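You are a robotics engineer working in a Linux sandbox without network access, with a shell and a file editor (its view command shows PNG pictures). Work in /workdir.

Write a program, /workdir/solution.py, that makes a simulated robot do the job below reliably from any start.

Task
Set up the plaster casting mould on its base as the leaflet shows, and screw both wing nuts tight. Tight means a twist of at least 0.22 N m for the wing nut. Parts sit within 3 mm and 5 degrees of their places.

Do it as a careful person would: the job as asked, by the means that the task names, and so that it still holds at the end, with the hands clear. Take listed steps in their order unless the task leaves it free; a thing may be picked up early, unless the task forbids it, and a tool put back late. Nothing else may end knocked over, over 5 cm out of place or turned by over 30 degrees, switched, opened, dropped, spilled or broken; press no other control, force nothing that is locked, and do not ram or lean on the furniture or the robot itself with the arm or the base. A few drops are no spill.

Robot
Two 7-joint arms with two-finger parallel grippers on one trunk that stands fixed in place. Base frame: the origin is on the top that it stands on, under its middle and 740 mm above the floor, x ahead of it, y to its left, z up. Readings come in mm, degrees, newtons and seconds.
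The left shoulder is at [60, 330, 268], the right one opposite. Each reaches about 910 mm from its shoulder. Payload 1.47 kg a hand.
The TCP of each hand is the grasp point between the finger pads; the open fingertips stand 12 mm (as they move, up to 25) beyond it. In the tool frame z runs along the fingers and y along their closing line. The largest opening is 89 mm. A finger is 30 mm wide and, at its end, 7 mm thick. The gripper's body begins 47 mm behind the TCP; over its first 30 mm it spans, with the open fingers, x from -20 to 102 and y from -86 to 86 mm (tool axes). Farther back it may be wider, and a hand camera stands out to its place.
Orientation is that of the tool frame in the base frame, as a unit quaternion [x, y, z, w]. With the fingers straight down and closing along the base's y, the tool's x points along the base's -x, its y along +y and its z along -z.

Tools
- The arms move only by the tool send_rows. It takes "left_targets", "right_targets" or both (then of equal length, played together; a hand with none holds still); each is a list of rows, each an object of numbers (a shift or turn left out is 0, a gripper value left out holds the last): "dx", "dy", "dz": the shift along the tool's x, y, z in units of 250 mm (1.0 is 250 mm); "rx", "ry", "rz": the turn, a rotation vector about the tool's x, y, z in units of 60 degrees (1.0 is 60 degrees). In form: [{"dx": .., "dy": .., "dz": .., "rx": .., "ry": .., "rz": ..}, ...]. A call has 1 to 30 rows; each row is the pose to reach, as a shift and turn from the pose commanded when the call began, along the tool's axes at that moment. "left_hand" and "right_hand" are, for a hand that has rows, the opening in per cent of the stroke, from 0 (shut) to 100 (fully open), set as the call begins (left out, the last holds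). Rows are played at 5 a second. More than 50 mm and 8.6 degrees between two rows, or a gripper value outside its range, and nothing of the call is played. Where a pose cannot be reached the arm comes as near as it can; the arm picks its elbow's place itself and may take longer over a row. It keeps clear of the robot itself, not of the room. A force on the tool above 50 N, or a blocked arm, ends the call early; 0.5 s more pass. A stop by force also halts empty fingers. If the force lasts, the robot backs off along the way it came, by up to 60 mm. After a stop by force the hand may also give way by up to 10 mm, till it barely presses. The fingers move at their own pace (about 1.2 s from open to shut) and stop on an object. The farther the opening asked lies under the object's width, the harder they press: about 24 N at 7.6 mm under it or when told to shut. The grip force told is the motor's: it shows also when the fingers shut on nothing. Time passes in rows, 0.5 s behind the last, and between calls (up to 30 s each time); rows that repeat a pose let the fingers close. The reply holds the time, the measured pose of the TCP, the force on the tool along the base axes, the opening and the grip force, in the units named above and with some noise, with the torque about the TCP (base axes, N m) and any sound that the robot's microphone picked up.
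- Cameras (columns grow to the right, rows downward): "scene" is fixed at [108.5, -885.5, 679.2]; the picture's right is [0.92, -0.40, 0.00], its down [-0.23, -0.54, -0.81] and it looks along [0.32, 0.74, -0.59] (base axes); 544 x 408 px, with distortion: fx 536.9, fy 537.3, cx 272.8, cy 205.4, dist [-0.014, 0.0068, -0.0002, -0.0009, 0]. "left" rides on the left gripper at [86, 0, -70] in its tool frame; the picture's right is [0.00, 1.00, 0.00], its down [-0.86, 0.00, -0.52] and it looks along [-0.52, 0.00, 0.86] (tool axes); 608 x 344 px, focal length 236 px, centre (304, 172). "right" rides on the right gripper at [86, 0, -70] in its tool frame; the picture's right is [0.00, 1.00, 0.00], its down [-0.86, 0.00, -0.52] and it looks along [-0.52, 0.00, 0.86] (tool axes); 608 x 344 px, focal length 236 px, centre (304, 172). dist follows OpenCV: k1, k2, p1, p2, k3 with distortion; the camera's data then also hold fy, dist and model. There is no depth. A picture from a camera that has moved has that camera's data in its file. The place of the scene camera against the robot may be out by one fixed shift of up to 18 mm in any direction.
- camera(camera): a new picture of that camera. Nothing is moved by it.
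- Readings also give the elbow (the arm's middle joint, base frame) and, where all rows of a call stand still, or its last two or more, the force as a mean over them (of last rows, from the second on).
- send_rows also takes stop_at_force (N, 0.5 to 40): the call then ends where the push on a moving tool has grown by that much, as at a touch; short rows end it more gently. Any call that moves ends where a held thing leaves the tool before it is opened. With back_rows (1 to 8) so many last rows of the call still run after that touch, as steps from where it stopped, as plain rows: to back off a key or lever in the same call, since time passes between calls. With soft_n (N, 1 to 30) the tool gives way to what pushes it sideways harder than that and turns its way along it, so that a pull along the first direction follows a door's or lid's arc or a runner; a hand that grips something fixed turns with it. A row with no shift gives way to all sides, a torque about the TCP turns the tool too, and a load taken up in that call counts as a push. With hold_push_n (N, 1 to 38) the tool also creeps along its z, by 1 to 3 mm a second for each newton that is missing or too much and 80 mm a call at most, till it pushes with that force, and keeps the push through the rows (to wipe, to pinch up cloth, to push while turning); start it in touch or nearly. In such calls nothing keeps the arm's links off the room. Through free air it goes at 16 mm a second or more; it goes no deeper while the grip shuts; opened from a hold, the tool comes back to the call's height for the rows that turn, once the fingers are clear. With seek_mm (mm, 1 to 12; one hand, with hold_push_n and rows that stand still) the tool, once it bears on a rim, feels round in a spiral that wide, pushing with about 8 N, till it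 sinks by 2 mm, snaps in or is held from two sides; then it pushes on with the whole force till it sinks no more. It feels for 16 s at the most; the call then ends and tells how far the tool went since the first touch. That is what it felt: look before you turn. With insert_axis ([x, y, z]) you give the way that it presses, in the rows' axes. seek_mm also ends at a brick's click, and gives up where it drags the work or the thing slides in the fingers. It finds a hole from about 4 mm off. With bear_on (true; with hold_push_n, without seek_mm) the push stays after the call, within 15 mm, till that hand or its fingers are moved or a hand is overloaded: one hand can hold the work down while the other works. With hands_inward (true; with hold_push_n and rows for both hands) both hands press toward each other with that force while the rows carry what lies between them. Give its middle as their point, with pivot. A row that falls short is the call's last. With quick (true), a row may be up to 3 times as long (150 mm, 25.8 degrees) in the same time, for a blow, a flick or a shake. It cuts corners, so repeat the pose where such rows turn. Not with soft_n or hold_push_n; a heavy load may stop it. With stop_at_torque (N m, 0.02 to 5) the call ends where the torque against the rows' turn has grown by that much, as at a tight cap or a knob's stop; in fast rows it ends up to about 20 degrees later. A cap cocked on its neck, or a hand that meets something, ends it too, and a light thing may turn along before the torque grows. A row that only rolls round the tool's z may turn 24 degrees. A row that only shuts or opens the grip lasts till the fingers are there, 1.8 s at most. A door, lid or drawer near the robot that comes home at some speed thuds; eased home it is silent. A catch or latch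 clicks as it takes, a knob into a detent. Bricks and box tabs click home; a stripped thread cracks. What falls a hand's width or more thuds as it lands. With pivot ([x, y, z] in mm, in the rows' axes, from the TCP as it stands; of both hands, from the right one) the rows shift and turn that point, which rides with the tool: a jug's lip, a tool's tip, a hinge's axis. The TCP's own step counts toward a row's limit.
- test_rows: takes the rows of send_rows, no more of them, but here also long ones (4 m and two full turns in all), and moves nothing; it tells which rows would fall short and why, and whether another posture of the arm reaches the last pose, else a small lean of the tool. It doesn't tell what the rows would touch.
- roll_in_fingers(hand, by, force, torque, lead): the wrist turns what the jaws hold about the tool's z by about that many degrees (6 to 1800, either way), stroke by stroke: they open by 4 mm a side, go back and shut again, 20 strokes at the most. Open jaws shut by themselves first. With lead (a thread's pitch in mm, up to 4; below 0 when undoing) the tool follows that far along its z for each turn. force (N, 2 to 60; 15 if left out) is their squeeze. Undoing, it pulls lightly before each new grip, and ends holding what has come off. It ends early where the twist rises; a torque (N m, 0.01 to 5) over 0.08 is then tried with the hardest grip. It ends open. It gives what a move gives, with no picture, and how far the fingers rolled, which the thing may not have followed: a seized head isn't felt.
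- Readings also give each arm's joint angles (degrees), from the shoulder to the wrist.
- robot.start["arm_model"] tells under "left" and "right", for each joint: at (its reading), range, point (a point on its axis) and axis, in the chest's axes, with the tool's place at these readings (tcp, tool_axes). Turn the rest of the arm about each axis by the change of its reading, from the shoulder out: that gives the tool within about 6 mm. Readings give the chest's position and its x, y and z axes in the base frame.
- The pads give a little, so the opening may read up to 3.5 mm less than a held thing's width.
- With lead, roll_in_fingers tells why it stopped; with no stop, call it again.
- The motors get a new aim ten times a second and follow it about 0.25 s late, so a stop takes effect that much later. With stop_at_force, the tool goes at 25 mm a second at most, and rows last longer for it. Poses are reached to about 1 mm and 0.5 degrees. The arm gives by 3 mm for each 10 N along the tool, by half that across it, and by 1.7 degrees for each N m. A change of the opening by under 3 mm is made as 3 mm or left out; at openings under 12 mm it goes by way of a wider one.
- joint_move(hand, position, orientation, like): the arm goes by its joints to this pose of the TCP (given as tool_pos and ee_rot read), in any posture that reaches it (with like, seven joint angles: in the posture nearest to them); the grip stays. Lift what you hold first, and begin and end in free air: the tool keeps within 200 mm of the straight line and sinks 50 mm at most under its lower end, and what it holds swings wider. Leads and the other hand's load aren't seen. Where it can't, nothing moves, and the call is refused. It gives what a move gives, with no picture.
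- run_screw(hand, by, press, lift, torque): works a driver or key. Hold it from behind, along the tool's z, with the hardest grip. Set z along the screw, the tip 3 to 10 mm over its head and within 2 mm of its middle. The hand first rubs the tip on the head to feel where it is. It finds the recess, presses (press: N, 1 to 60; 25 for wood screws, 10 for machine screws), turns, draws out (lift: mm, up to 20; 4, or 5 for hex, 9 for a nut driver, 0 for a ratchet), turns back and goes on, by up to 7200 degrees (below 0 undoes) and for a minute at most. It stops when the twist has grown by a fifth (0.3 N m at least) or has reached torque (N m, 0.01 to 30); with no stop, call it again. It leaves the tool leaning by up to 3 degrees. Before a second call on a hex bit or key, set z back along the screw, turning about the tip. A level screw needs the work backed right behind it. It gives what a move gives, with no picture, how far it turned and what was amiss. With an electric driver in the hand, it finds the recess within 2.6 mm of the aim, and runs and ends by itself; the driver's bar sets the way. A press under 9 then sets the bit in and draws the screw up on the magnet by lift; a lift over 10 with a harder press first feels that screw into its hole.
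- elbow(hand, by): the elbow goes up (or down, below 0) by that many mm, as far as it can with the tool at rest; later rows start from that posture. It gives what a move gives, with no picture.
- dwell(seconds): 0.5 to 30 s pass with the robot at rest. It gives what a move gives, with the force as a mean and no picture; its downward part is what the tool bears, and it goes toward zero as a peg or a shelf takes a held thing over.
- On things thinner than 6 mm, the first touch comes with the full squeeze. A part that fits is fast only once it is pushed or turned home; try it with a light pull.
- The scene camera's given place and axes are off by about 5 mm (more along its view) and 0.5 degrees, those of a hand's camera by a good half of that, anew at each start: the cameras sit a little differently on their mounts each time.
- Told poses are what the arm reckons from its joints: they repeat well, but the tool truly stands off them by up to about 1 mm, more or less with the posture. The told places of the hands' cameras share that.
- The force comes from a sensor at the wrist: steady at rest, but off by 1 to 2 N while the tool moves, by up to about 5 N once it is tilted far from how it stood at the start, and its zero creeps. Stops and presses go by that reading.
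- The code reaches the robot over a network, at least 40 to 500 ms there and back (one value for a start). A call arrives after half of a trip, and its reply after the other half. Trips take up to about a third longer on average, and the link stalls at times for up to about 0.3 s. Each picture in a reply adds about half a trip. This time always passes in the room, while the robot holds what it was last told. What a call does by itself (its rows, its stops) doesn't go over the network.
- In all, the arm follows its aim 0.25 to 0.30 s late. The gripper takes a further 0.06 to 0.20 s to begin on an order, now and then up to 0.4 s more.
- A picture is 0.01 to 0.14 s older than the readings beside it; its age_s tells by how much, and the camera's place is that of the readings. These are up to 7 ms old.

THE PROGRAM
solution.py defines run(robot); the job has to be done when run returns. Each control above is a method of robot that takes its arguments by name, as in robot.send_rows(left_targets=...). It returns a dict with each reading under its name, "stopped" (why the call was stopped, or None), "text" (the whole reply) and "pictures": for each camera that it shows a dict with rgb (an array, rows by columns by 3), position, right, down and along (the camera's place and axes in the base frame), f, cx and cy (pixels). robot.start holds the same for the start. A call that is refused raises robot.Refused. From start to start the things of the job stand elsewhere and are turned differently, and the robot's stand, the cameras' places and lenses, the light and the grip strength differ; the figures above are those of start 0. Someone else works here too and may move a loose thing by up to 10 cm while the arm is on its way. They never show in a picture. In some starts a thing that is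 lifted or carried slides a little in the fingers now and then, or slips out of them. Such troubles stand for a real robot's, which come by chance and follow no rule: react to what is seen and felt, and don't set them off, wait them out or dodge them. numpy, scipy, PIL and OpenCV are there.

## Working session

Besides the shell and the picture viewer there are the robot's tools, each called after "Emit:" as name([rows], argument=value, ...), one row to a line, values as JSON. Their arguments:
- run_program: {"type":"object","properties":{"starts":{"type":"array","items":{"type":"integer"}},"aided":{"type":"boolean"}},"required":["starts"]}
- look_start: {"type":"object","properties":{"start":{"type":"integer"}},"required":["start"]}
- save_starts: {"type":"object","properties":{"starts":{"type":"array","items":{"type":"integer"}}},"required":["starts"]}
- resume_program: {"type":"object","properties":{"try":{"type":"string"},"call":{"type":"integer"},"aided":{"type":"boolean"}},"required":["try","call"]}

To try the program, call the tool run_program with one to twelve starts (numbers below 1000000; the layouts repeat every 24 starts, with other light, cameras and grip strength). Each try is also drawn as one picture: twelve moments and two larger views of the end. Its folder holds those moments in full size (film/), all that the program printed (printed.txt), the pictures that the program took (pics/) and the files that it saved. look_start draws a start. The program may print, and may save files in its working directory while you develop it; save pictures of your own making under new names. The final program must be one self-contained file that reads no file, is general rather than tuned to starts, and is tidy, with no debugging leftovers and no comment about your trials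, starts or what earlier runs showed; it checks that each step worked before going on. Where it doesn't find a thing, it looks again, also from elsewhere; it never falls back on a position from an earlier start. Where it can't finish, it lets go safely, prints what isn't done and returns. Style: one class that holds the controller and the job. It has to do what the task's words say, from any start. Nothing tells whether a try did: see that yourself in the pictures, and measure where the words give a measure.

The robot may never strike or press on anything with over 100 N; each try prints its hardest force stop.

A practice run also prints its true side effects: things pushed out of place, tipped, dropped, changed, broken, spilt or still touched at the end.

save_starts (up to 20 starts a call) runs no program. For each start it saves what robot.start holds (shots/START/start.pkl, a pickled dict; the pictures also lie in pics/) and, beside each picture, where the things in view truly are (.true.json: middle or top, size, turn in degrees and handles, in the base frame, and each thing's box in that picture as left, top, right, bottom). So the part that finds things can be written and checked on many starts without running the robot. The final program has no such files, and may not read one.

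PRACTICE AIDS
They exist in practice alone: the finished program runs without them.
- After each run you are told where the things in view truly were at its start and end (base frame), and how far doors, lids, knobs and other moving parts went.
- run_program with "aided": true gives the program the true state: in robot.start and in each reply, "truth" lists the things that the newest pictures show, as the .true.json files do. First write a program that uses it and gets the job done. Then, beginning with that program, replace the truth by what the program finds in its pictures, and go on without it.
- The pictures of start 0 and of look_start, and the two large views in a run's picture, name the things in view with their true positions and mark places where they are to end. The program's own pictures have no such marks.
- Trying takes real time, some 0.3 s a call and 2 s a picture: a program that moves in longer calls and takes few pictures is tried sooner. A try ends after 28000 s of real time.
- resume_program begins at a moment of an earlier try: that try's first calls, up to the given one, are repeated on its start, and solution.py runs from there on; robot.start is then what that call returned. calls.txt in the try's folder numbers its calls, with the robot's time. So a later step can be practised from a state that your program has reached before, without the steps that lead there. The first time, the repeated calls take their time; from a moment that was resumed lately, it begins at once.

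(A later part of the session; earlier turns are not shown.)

```bash
cd /workdir; wc -l src/*.py; cat src/vis.py
```

```text
   62 src/arm.py
   28 src/dev.py
  615 src/job.py
   30 src/main.py
    8 src/main_survey.py
  567 src/vis.py
   38 src/x_reach.py
 1348 total
"""Sets up the plaster casting mould as its leaflet shows and screws both wing nuts tight.

Lengths are in mm, angles in degrees, poses are 4 x 4 matrices in the base frame.
"""
from collections import Counter
from functools import lru_cache, partial
from types import SimpleNamespace as Record

import cv2
import numpy as np
from scipy.spatial import ConvexHull
from scipy.spatial.transform import Rotation

X, Y, Z = np.eye(3)


# ---------------------------------------------------------------- poses

def shift(x=0.0, y=0.0, z=0.0):
    pose = np.eye(4)
    pose[:3, 3] = x, y, z
    return pose


def turn(axis, degrees):
    pose = np.eye(4)
    pose[:3, :3] = cv2.Rodrigues(np.radians(degrees) * np.asarray(axis, float))[0]
    return pose


def nudge(step):
    """The pose for a shift (first three numbers) and a rotation vector (last three)."""
    return shift(*step[:3]) @ turn(step[3:], 1.0)


def step_of(pose):
    return np.r_[pose[:3, 3], Rotation.from_matrix(pose[:3, :3]).as_rotvec(degrees=True)]


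def inverse(pose):
    return np.linalg.inv(pose)


def carry(pose, points):
    return np.asarray(points, float) @ pose[:3, :3].T + pose[:3, 3]


def heading(pose):
    return np.degrees(np.arctan2(pose[1, 0], pose[0, 0]))


def wrap(degrees, period=360.0):
    return (degrees + period / 2) % period - period / 2


def length(vectors):
    return np.linalg.norm(vectors, axis=-1)


def unit(vectors):
    return vectors / (length(vectors)[..., None] + 1e-12)


# ---------------------------------------------------------------- shapes, as unions of convex solids

def box(x, y, z):
    return np.array([[a, b, c] for a in x for b in y for c in z], float)


def plate(outline, thickness):
    return np.array([[x, side * thickness / 2, z] for x, z in outline for side in (-1, 1)], float)


def post(x, radius, z, sides=16):
    angles = np.arange(sides) * 2 * np.pi / sides
    return np.array([[x + radius * np.cos(a), radius * np.sin(a), c] for a in angles for c in z])


def bevelled(x0, x1, z0, z1, bevel, thickness):
    """A plate with its two corners at z1 cut off."""
    below = z1 - bevel * np.sign(z1 - z0)
    return plate([(x0, z0), (x1, z0), (x1, below), (x1 - bevel, z1), (x0 + bevel, z1), (x0, below)], thickness)


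def make_shape(solids, spacing=3.0):
    """The faces of each solid, points spread along all edges, and points well inside."""
    faces, points, along, core = [], [], [], []
    for corners in solids:
        hull, first = ConvexHull(corners), len(points)
        faces.append(np.unique(hull.equations.round(5), axis=0))
        for i, neighbours in enumerate(hull.neighbors):
            for k, j in enumerate(neighbours):
                if i < j and hull.equations[i, :3] @ hull.equations[j, :3] < 0.999:
                    a, b = corners[np.delete(hull.simplices[i], k)]
                    count = max(1, round(min(length(b - a) / spacing, 2.5 * length(b - a) ** 0.5)))
                    points += [a + (b - a) * (n + 0.5) / count for n in range(count)]
                    along += [unit(b - a)] * count
        core += [(point + corners.mean(0)) / 2 for point in points[first::3]]
    corners = np.vstack(solids)
    middle = (corners.min(0) + corners.max(0)) / 2
    return Record(faces=faces, corners=corners, points=np.array(points), along=np.array(along), core=np.array(core),
                  middle=middle, radius=length(corners - middle).max())


def cast(shape, eye, targets):
    """Where the rays from eye to the targets first meet the shape (1 is at the target), and its normal there."""
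    rays = targets - eye
    first, normal = np.full(len(rays), np.inf), np.zeros((len(rays), 3))
    for faces in shape.faces:
        slope = rays @ faces[:, :3].T + 1e-12
        reach = -(faces[:, :3] @ eye + faces[:, 3]) / slope
        entering = np.where(slope < 0, reach, -np.inf)
        enter = entering.max(1)
        hit = (enter < np.where(slope > 0, reach, np.inf).min(1)) & (enter > 0) & (enter < first)
        first[hit] = enter[hit]
        normal[hit] = faces[entering[hit].argmax(1), :3]
    return first, normal


def depth_in(shape, points):
    """How deep each point lies in the shape; below zero outside it."""
    return np.max([-(points @ faces[:, :3].T + faces[:, 3]).max(1) for faces in shape.faces], axis=0)


def clearance(shape, pose, others, most=25.0, by="points"):
    """The least room between the shape and the others, up to most; by "core" it tells how deeply they overlap."""
    for other, place in others:
        relative = inverse(pose) @ place
        if length(carry(relative, other.middle) - shape.middle) < shape.radius + other.radius + most:
            for solid, points in ((shape, carry(relative, getattr(other, by))),
                                  (other, carry(inverse(relative), getattr(shape, by)))):
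                near = ((points > solid.corners.min(0) - most) & (points < solid.corners.max(0) + most)).all(1)
                if near.any():
                    most = min(most, -depth_in(solid, points[near]).max())
                if most < -2:
                    return most
    return most


def visible_edges(shape, eye, up, margin):
    """Edge points seen from eye: the way out across each, whether it is on the outline or a top face, and its weight."""
    seen = (1 - cast(shape, eye, shape.points)[0]) * length(shape.points - eye) < 0.3
    points, spread = shape.points[seen], np.cross(shape.along[seen], unit(shape.points[seen] - eye))
    offsets = np.array([-margin, -0.1, 0.1, margin])[:, None, None]
    reach, normal = cast(shape, eye, (points + offsets * unit(spread)).reshape(-1, 3))
    reach, normal = np.minimum(reach.reshape(4, -1), 9.0), normal.reshape(4, -1, 3)
    hit, step = reach < 9, abs(np.diff(reach, axis=0)) * length(points - eye) > 3
    outline = (hit[1] != hit[2]) & (hit[0] == hit[1]) & (hit[2] == hit[3])
    alike = (normal[:-1] * normal[1:]).sum(2)
    crease = hit.all(0) & ((alike[1] < 0.8) | step[1]) & (alike[0] > 0.9) & (alike[2] > 0.9)
    level = np.where(hit[1:3], normal[1:3] @ up, -2)
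    across = unit(spread) * np.where(level[0] >= level[1], 1, -1)[:, None]
    return [values[outline | crease] for values in (points, across, outline, level.max(0) > 0.8, length(spread))]


# ---------------------------------------------------------------- the parts; each has its origin under its middle

BASE_TOP, GROOVE_FLOOR, STUD_TOP = 18.0, 13.0, 88.0
STUD_X, GROOVE_Y, NOTCH_X = 113.0, 58.2, 70.5
FRAME_TOP, CLAMP_TOP, HUB_HEIGHT, RACK_FLOOR = 62.0, 72.0, 10.0, 6.0
WING = [(7.5, 1.0), (18.0, 12.5), (18.0, 18.0), (14.3, 20.0), (6.5, 10.0)]

BASE = make_shape([box((-135, 135), (-85, 85), (0, 16.5)), bevelled(-85, 85, 13, BASE_TOP, 1.5, 193)[:, [1, 0, 2]],
                   bevelled(-135, -96, 13, BASE_TOP, 1.5, 170), bevelled(96, 135, 13, BASE_TOP, 1.5, 170)], 4.0)
SEAMS = np.array([(x, y, BASE_TOP - 0.7) for x in (-95.3, 95.3) for y in range(-80, 81, 4) if abs(abs(y) - 29) < 21 or abs(y) > 66])
STUDS = make_shape([post(side * STUD_X, 4.0, (BASE_TOP, STUD_TOP), 6) for side in (-1, 1)])
MOULD, SQUEEZED_MOULD = (make_shape([box((-65, 65), (-half, half), (0, 19))], 2.0) for half in (24, 23.25))
LONG_BOARD = make_shape([box((-95, 95), (-4.5, 4.5), (0, 27))] + [
    bevelled(a, b, 26, 49, 2, 9) for a, b in ((-95, -75.7), (-65.3, 65.3), (75.7, 95))], 1.5)
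END_BOARD = make_shape([box((-80, 80), (-4.5, 4.5), (22, 44))] + [
    bevelled(a, b, 23, 0, 2, 9) for a, b in ((-80, -63.4), (-53, -5.2), (5.2, 53), (63.4, 80))], 1.5)
CLAMP = make_shape([box((-14, 14), (-12, 12), (0, 45)), box((-14, 46), (-12, 12), (44, 54))], 1.5)
NUT = make_shape([post(0, 8.0, (0, HUB_HEIGHT))] + [
    plate([(side * r, h) for r, h in WING], 3.5) for side in (-1, 1)], 1.0)
RACK = make_shape([box((-62, 62), (5.5 * side, 20 * side), (0, 22)) for side in (-1, 1)], 8.0)
POLE = make_shape([post(20, 52, (0, 105), 12), post(0, 35, (0, 700), 8)], 15.0)
OWN_COLUMN = make_shape([post(0, 63, (0, 12)), post(0, 52, (0, 600), 12)], 15.0)
OTHER_ARM = make_shape([post(0, 125, (0, 600), 12)], 15.0)
LEAFLET = make_shape([plate([(-5, 0), (190, 0), (145, 265)], 430)], 10.0)

# Colour ranges against the bench's green: log(red / green), log(blue / green), blue plus half of red, brightness.
ANY = (-9.0, 9.0)
VARNISH = ((0.16, 0.68), ANY, (0.14, 0.36), (0.35, 1.5))
COLOURS = {
    "bench": [((-0.12, 0.09), (-0.20, 0.11), ANY, (0.15, 1.9))],
    "wood": [((0.12, 0.38), (-0.50, 0.09), ANY, (0.30, 3.0))],
    "pink": [((0.27, 0.75), (0.07, 0.45), (0.32, 9.0), (0.45, 3.0))],
    "blue": [((-0.90, -0.10), (0.22, 0.90), ANY, (0.25, 3.0))],
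    "varnish": [VARNISH],
    "brown": [VARNISH, ((0.33, 0.95), (-0.60, 0.10), ANY, (0.10, 0.90))],
    "yellow": [((0.12, 0.60), (-4.0, -0.50), ANY, (0.40, 3.0)), ((0.12, 0.40), (-0.60, -0.25), ANY, (1.2, 3.0))],
    "steel": [((-0.05, 0.22), (0.09, 0.42), ANY, (0.25, 3.0))],
    "white": [((0.02, 0.22), (0.03, 0.35), ANY, (1.00, 3.0))],
}


# ---------------------------------------------------------------- the hand, in the tool's axes

FULL_GAP = 89.0


def fingertip(gap):
    """How far the fingertips stand beyond the TCP; their linkage swings them out as they close."""
    return np.sqrt(55.0 ** 2 - (gap / 2 - 9) ** 2) - 30.0


def finger_solids(gap, grow=0.0):
    tip, inner, solids = fingertip(gap), gap / 2, []
    width = (-16 - grow, 16 + grow)
    for side in (-1, 1):
        solids += [box(width, side * np.array([inner - grow, inner + 7 + grow]), (tip - 45, tip + grow)),
                   box(width, side * np.array([inner, inner + 13 + grow]), (tip - 45, tip - 10 + grow)),
                   np.vstack([box(width, side * np.array([inner + 1, inner + 19 + grow]), (tip - 38 + grow,)),
                              box(width, side * np.array([inner + 4, 55 + 0.36 * gap + grow]), (tip - 66, tip - 85))])]
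    return solids


FINGER_ENDS = make_shape([box((-14.7, 15), side * (FULL_GAP / 2 + np.array([0.2, 7.6])), (-30, fingertip(FULL_GAP) - 1.4))
                          for side in (-1, 1)], 1.0)


@lru_cache
def hand_shape(gap):
    body = [box((-38, 38), (-56, 56), (-130, -45)), box((-62, 102), (-24, 24), (-130, -66)),
            post(0, 58, (-280, -130), 10)]
    return make_shape(finger_solids(gap) + body, 5.0)


# ---------------------------------------------------------------- pictures

MAP_CELL, GAMMA = 2.0, 2.2


def chroma(rgb):
    logs = np.log(cv2.GaussianBlur(rgb, (0, 0), 0.7) + 4.0)
    return logs[..., 0] - logs[..., 1], logs[..., 2] - logs[..., 1]


def bench_colour(pictures):
    """The commonest greenish colour, which all other colours are judged against."""
    rgb = np.vstack([picture["rgb"] for picture in pictures]).astype(np.float32)
    red, blue = chroma(rgb)
    chosen = (red < 0.1) & (blue < -0.08) & (red + blue < -0.16) & (rgb[..., 1] > 60)
    for spread in (0.1, 0.06, 0.04):
        chosen = (np.hypot(red - np.median(red[chosen]), blue - np.median(blue[chosen])) < spread) & (rgb[..., 1] > 60)
    return np.median(red[chosen]), np.median(blue[chosen])


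def told_pose(picture):
    pose = shift(*picture["position"])
    pose[:3, :3] = Rotation.from_matrix(np.transpose([picture[axis] for axis in ("right", "down", "along")])).as_matrix()
    return pose


def make_view(picture, bench, camera, misfit, gap):
    """camera is the camera's told pose on the tool, misfit its true pose against the told one."""
    told = told_pose(picture)
    tool = told @ inverse(camera)
    rgb = picture["rgb"].astype(np.float32)
    matrix = np.array([[picture["f"], 0, picture["cx"]], [0, picture.get("fy", picture["f"]), picture["cy"]], [0, 0, 1]])
    if "dist" in picture:
        rgb = cv2.undistort(rgb, matrix, np.asarray(picture["dist"], float))
    red, blue = np.subtract(chroma(rgb), np.float32(bench)[:, None, None])
    fingers = finger_solids(gap, 1.0)
    light = cv2.GaussianBlur(rgb ** GAMMA, (0, 0), 0.6)
    view = Record(light=light, rgb=light ** (1 / GAMMA), told=told, pose=told @ misfit, tool=tool, maps={},
                  focal=matrix[[0, 1], [0, 1]], centre=matrix[:2, 2] - 0.5, clear=np.ones_like(red),
                  tones=(red, blue, blue + red / 2, rgb.max(2) / 118), blockers=[(make_shape(fingers, 50.0), tool)])
    for corners in fingers:
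        cv2.fillConvexPoly(view.clear, cv2.convexHull(project(view, carry(tool, corners)).astype(np.int32)), 0.0)
    return view


def colour_map(view, colour):
    """How well each pixel fits the colour, from 0 to 1."""
    if colour not in view.maps:
        inside = [[np.minimum(tone - low, high - tone) / soft
                   for tone, (low, high), soft in zip(view.tones, ranges, (0.08, 0.08, 0.06, 0.1))]
                  for ranges in COLOURS[colour]]
        view.maps[colour] = np.clip(np.min(inside, axis=1).max(0) + 0.5, 0, 1).astype(np.float32)
    return view.maps[colour]


def project(view, points):
    local = (points - view.pose[:3, 3]) @ view.pose[:3, :3]
    return local[..., :2] / np.maximum(local[..., 2:], 1.0) * view.focal + view.centre


def on_level(view, pixels, height):
    """Where the pixels' rays meet the level plane at that height."""
    rays = np.c_[(pixels - view.centre) / view.focal, np.ones(len(pixels))] @ view.pose[:3, :3].T
    return view.pose[:3, 3] + rays * ((height - view.pose[2, 3]) / np.minimum(rays[:, 2], -0.05))[:, None]


def in_picture(view, pixels, border=2):
    return ((pixels > border) & (pixels < np.array(view.rgb.shape[1::-1]) - 1 - border)).all(-1)


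def unblocked(view, points, blockers=()):
    free = in_picture(view, project(view, points))
    for shape, pose in [*view.blockers, *blockers]:
        eye, targets = carry(inverse(pose), view.pose[:3, 3]), carry(inverse(pose), points)
        near = free & (length(np.cross(unit(targets - eye), shape.middle - eye)) < shape.radius)
        if near.any():
            free[near] = cast(shape, eye, targets[near])[0] > 0.998
    return free


def sample(image, pixels):
    pixels = pixels.astype(np.float32)
    return cv2.remap(image, pixels[..., 0], pixels[..., 1], cv2.INTER_LINEAR, borderMode=cv2.BORDER_REPLICATE)


def edges_in_view(view, shape, pose, blockers=()):
    """The shape's edges that nothing hides from the view; those that run in a rare direction weigh more."""
    eye = carry(inverse(pose), view.pose[:3, 3])
    margin = np.clip(2.0 * length(shape.middle - eye) / view.focal[0], 0.5, 1.6)
    points, across, *more = visible_edges(shape, eye, pose[2, :3], margin)
    sides = carry(pose, np.vstack([points - margin * across, points + margin * across]))
    free = unblocked(view, sides, blockers).reshape(2, -1).all(0)
    points, across, outline, top, weight = (values[free] for values in (points, across, *more))
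    weight = weight / (((across @ across.T) ** 2) @ weight + 3) ** 0.6
    return points, across, outline, top, weight * len(weight) / (weight.sum() + 1e-9)


def colour_fit(inner, outer, outline, top):
    """How well the colours on both sides suit an edge; steep faces mirror their surroundings, so they tell nothing."""
    return np.where(top, (0.2 + 0.8 * inner) * (1 - 0.4 * outer * outline), 0.8)


def match(view, colour, edges, poses, band):
    """For each pose, how well the picture shows these edges to within band, from 0 to 1."""
    points, across, outline, top, weight = edges
    sides = [project(view, (points + offset * across) @ poses[:, :3, :3].transpose(0, 2, 1) + poses[:, None, :3, 3])
             for offset in (-band, band)]
    inner, outer = (sample(view.rgb, side) for side in sides)
    contrast = np.clip(length(inner - outer) / (0.12 * length(inner + outer) + 4), 0, 1)
    inner, outer = (sample(colour_map(view, colour), side) for side in sides)
    good = colour_fit(inner, outer, outline, top) * np.maximum(contrast, inner - outer)
    return np.where(in_picture(view, sides[0], 0), good, 0.3) @ weight / len(weight)


def edge_offsets(view, colour, pixels, normals, outline, top, reach):
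    """How many pixels along its normal each edge truly lies, and how sure that is. With no outline they are dark seams."""
    steps = np.arange(-reach - 2.0, reach + 2.01, 0.5)
    line = pixels[:, None] + steps[:, None] * normals[:, None]
    tangent = normals[:, None, ::-1] * (0.8, -0.8)
    light, likely = (sum(sample(image, line + k * tangent) for k in (-1, 0, 1)) / 3
                     for image in (view.light, colour_map(view, colour)))
    inner, outer, both = likely[:, :-8], likely[:, 8:], np.array([light ** (1 / GAMMA), light])
    if outline is None:
        slope, fits = length(both[:, :, :-6] + both[:, :, 6:]) - 2 * length(both[:, :, 3:-3]), inner * outer
    else:
        slope, fits = length(both[:, :, 4:-2] - both[:, :, 2:-4]), colour_fit(inner, outer, outline[:, None], top[:, None])
    before, peak, after = slope[..., :-2], slope[..., 1:-1], slope[..., 2:]
    merit = (peak[1] >= before[1]) & (peak[1] > after[1]) & (peak[0] > 2.0)
    merit = merit * fits * peak[0] / (abs(peak[0]) + 10) * np.exp(-0.7 * (steps[4:-4] / reach) ** 2)
    best = np.arange(len(pixels)), merit.argmax(1)
    curve = np.minimum((before - 2 * peak + after)[1][best], -1e-6)
    return steps[4:-4][best[1]] + np.clip(0.25 * (before - after)[1][best] / curve, -0.5, 0.5), merit[best]


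def edge_equations(view, colour, edges, pose, reach):
    """Pixel errors of the edges, their weights, and how a nudge of the part or of the camera changes them."""
    points, across, outline, top, weight = edges
    if len(points) < 5:
        return np.zeros(0), np.zeros(0), np.zeros(0), np.zeros((0, 6)), np.zeros((0, 6))
    local = carry(inverse(view.pose) @ pose, points)
    plane = across @ (view.pose[:3, :3].T @ pose[:3, :3]).T
    normals = unit(plane[:, :2])
    errors, sure = edge_offsets(view, colour, project(view, carry(pose, points)), normals, outline, top, reach)
    by_point = np.c_[normals, -(normals * local[:, :2]).sum(1) / local[:, 2]] * view.focal[0] / local[:, 2:]
    in_part = by_point @ view.pose[:3, :3].T @ pose[:3, :3]
    by_part = np.c_[in_part, np.radians(np.cross(points, in_part))]
    by_camera = -np.c_[by_point, np.radians(np.cross(local, by_point))]
    sure = sure / (1 + (errors / (0.35 * reach)) ** 2) ** 2
    return errors, weight * sure, weight * np.sqrt(sure), by_part, by_camera


def all_equations(views, kind, pose, blockers, reach):
    equations = []
    for view in views:
        equations.append(edge_equations(view, kind.colour, edges_in_view(view, kind.shape, pose, blockers), pose, reach))
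        if kind.shape is BASE:
            seams = SEAMS[unblocked(view, carry(pose, SEAMS), blockers)]
            across = unit(np.cross(Y, seams - carry(inverse(pose), view.pose[:3, 3])))
            equations.append(edge_equations(view, kind.colour, (seams, across, None, None, 1.0), pose, reach))
    return map(np.concatenate, zip(*equations))


def refine(views, kind, pose, frame, spread, blockers=(), reaches=(3, 3, 2, 1.5, 1.5)):
    """Fits the pose to the pictures' edges; spread tells how far it may well shift along and turn about the frame's axes.

    Also tells how sharply the pictures then show the edges in their places, from 0 to 1."""
    relative = inverse(pose) @ frame
    axes, total = relative[:3, :3], np.zeros(6)
    freedom = np.block([[axes, np.radians(np.cross(relative[:3, 3], axes.T).T)], [0 * axes, axes]]) * spread
    for reach in reaches:
        errors, weights, sharp, by_part, _ = all_equations(views, kind, pose, blockers, reach)
        slopes = by_part @ freedom
        step = np.linalg.solve(slopes.T @ (slopes * weights[:, None]) + np.eye(6), slopes.T @ (errors * weights) - total)
        total += step
        pose = pose @ nudge(freedom @ step)
    return pose, sharp.sum() / (len(sharp) + 10)


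def finger_equations(view, reach):
    """The same equations for the outline of the open fingers' ends, whose place on the tool is known."""
    edges = visible_edges(FINGER_ENDS, carry(inverse(view.tool), view.pose[:3, 3]), np.zeros(3), 0.8)
    chosen = edges[2] & (edges[0][:, 2] > fingertip(FULL_GAP) - np.where(edges[0][:, 0] > 0, 10, 27))
    *fit, by_part, by_camera = edge_equations(view, "bench", [values[chosen] for values in edges], view.tool, reach)
    return *fit, 0 * by_part, by_camera


def calibrate(views, reaches, base=None):
    """How one camera truly sits against its told pose, from its views of the open fingers and, if given, of the base."""
    likely, total = np.array([10, 10, 1, 0.01, 0.01, 10, 3, 3, 3, 0.3, 0.3, 0.3]), np.zeros(12)
    misfit = inverse(views[0].told) @ views[0].pose
    for reach in reaches:
        equations = [finger_equations(view, reach) for view in views]
        if base:
            pose = base.pose @ nudge((total * likely)[:6])
            equations.append(all_equations(views, base.kind, pose, [(STUDS, pose)], reach))
        errors, weights, _, by_part, by_camera = map(np.concatenate, zip(*equations))
        slopes = np.c_[by_part, by_camera] * likely
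        total += np.linalg.solve(slopes.T @ (slopes * weights[:, None]) + np.eye(12), slopes.T @ (errors * weights) - total)
        for view in views:
            view.pose = view.told @ misfit @ nudge((total * likely)[6:])
    return misfit @ nudge((total * likely)[6:])


def grid(*ranges):
    return np.stack(np.meshgrid(*ranges, indexing="ij"), -1).reshape(-1, len(ranges))


def plan_map(views, colour, height, corner, size):
    """How well the views agree on the colour over a level plane, in cells of MAP_CELL from the corner on."""
    total, count = np.zeros(size[::-1], np.float32), np.zeros(size[::-1], np.float32)
    for view in views:
        lens = np.array([[view.focal[0], 0, view.centre[0], 0], [0, view.focal[1], view.centre[1], 0], [0, 0, 1, 0]])
        cells = np.array([[MAP_CELL, 0, corner[0]], [0, MAP_CELL, corner[1]], [0, 0, height], [0, 0, 1]])
        seen, likely = (cv2.warpPerspective(image, lens @ inverse(view.pose) @ cells, tuple(size),
                                            flags=cv2.INTER_LINEAR | cv2.WARP_INVERSE_MAP)
                        for image in (view.clear, view.clear * colour_map(view, colour)))
        total, count = total + likely, count + seen
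    return total / (count + 0.05)


def template_cells(radius):
    """The places in the plan of a square template's cells."""
    half = int(radius / MAP_CELL)
    return grid(*[np.arange(-half, half + 1.0) * MAP_CELL] * 2)[:, ::-1].reshape(2 * half + 1, -1, 2)


def best_fits(plan, template, yaws, area, most, apart):
    """The level poses in the area at which the template fits best; plan(corner, size) gives the map."""
    half = len(template) // 2
    size = (np.subtract(area[1], area[0]) / MAP_CELL).astype(int) + 2 * half + 1
    likely = plan(np.array(area[0]) - half * MAP_CELL, size)
    score, best_yaw = np.full(size[::-1] - 2 * half, -1.0), np.zeros(size[::-1] - 2 * half)
    for yaw in yaws:
        turned = cv2.warpAffine(np.float32(template), cv2.getRotationMatrix2D((half, half), -yaw, 1), template.shape)
        fit = cv2.matchTemplate(likely, turned, cv2.TM_CCORR)
        best_yaw[fit > score], score = yaw, np.maximum(fit, score)
    poses = []
    while len(poses) < most and score.max() > 0.15:
        row, column = np.unravel_index(score.argmax(), score.shape)
        poses.append(shift(*np.add(area[0], (column * MAP_CELL, row * MAP_CELL))) @ turn(Z, best_yaw[row, column]))
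        cv2.circle(score, (int(column), int(row)), int(apart / MAP_CELL), -1.0, -1)
    return poses


def propose(views, kind, rest, area, most):
    """The likeliest poses of a part that lies in the area as rest does, anywhere and turned any way."""
    rest = shift(*-carry(rest, kind.shape.middle)[:2]) @ rest
    corners = carry(rest, kind.shape.corners)
    cells = template_cells(length(corners[:, :2]).max() + 12)
    heights = np.linspace(corners[:, 2].min() + 1, corners[:, 2].max() - 1.7, 5)
    cuts = [depth_in(kind.shape, carry(inverse(rest), np.insert(cells.reshape(-1, 2), 2, height, 1))) for height in heights]
    best = np.argmax([(cut > -0.3).sum() * (100 + height) for cut, height in zip(cuts, heights)])
    cut = cuts[best].reshape(len(cells), -1)
    inside, around = cut > -0.3, (cut < -1.5) & (cut > -9)
    symmetric = depth_in(kind.shape, carry(inverse(rest) @ turn(Z, 180), corners)).min() > -1
    yaws = np.linspace(0, 360, 2 * int(np.clip(0.65 * len(cells), 15, 60)), endpoint=False)
    places = best_fits(partial(plan_map, views, kind.top_colour, heights[best]), inside / inside.sum() - around / around.sum(),
                       yaws[:len(yaws) // 2] if symmetric else yaws, area, most, 20)
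    return [place @ turn(Z, flip) @ rest for place in places for flip in ((0,) if symmetric else (0, 180))]


def find_leaflets(views):
    """The leaflets lean back from a straight foot, white against the bench, at the far side of the work."""
    def plan(corner, size):
        return plan_map(views, "white", 0, corner, size) - plan_map(views, "bench", 0, corner, size)
    x, y = template_cells(214).transpose(2, 0, 1)
    strip = (abs(x) < 13) & (abs(y) < 210)
    return best_fits(plan, strip * (np.sign(x) + 0.5) / strip.sum() / 2, range(-20, 21, 2), ((380, -560), (680, 640)), 2, 400)


def judge(views, kind, poses, blockers=()):
    """How well the views bear out that the part is there, from 0 to 1, for poses that lie near the first."""
    scores, weights = [np.zeros(len(poses))], [2.0]
    for view in views:
        edges = edges_in_view(view, kind.shape, poses[0], blockers)
        if len(edges[0]) >= 10:
            band = 1.5 * length(carry(poses[0], edges[0]) - view.pose[:3, 3]).mean() / view.focal[0]
            scores.append(match(view, kind.colour, edges, np.asarray(poses), band))
            weights.append(min(len(edges[0]), 60) / band)
    return np.average(scores, 0, weights)


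def locate(views, kind, pose, frame, ranges, spread, blockers=(), starts=3):
    """The sharpest fit, begun from the likeliest of the nudges that the six ranges span in the frame's axes."""
    steps = grid(*ranges)
    nudges = np.tile(np.eye(4), (len(steps), 1, 1))
    nudges[:, :3, 3], nudges[:, :3, :3] = steps[:, :3], Rotation.from_rotvec(steps[:, 3:], degrees=True).as_matrix()
    poses = frame @ nudges @ inverse(frame) @ pose
    scale = np.repeat([1, min(kind.shape.radius / 60, 1)], 3)
    steps = steps * scale
    scores, fits = judge(views, kind, [pose, *poses], blockers)[1:] - 0.002 * length(steps), []
    while len(fits) < starts and scores.max() > -1:
        best = scores.argmax()
        fit, sharp = refine(views, kind, poses[best], frame, spread, blockers)
        change = step_of(inverse(frame) @ fit @ inverse(pose) @ frame) * scale
        fits.append((fit, sharp - 0.004 * length(change)))
        scores[length(steps - steps[best]) < 3] = -1
    return max(fits, key=lambda fit: fit[1])


def span(most, step):
    return np.arange(-most, most + step / 2, step)


def level_frame(kind, pose):
    return shift(*carry(pose, kind.shape.middle)) @ turn(Z, heading(pose))


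def lying_nut(kind, pose):
    return kind.shape is NUT and abs(pose[2, 2]) < 0.3


def unrolled(kind, pose):
    """A lying nut may have rolled onto one wing; this is its pose with the wings level."""
    return pose @ turn(Z, -np.degrees(np.arctan2(pose[2, 0], pose[2, 1]))) if lying_nut(kind, pose) else pose


def leeway(kind, pose):
    """How far a resting part may well be from where it is thought to be, along and about its level axes."""
    return 10, 10, 0.1, 0.05, 10 if lying_nut(kind, pose) else 0.05, 10


def locate_resting(views, kind, pose, blockers):
    """The pose near the given one that fits the views best, for a part that rests on something level."""
    ranges = span(12, 1), span(3, 1), [0], [0], [0], span(3, 1) * 60 / kind.shape.radius
    if lying_nut(kind, pose):
        ranges = span(4, 1), span(4, 1), [0], [0], span(20, 10), span(12, 4)
    return locate(views, kind, unrolled(kind, pose), level_frame(kind, pose), ranges, leeway(kind, pose), blockers)[0]


def locate_held(view, kind, pose, width):
    """The pose of a part between the fingers; it is taken to have slid only where the picture clearly says so."""
    kind = Record(colour=kind.colour, shape=SQUEEZED_MOULD if kind.shape is MOULD else kind.shape)
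    pads = view.tool @ shift(z=fingertip(width) - 8)
    pose, sharp = locate([view], kind, pose, pads, (span(2, 0.5), span(1.5, 0.3), [0], [0], [0], span(1, 0.5)),
                         (2, 1, 0.3, 0.05, 0.2, 0.5), starts=1)
    slid, sharper = locate([view], kind, pose, pads, (span(12, 0.8), [0], np.arange(-2, 13, 2), [0], span(18, 2), [0]),
                           (10, 1, 10, 0.05, 10, 0.5), starts=5)
    return slid if sharper > sharp + 0.03 else pose
```

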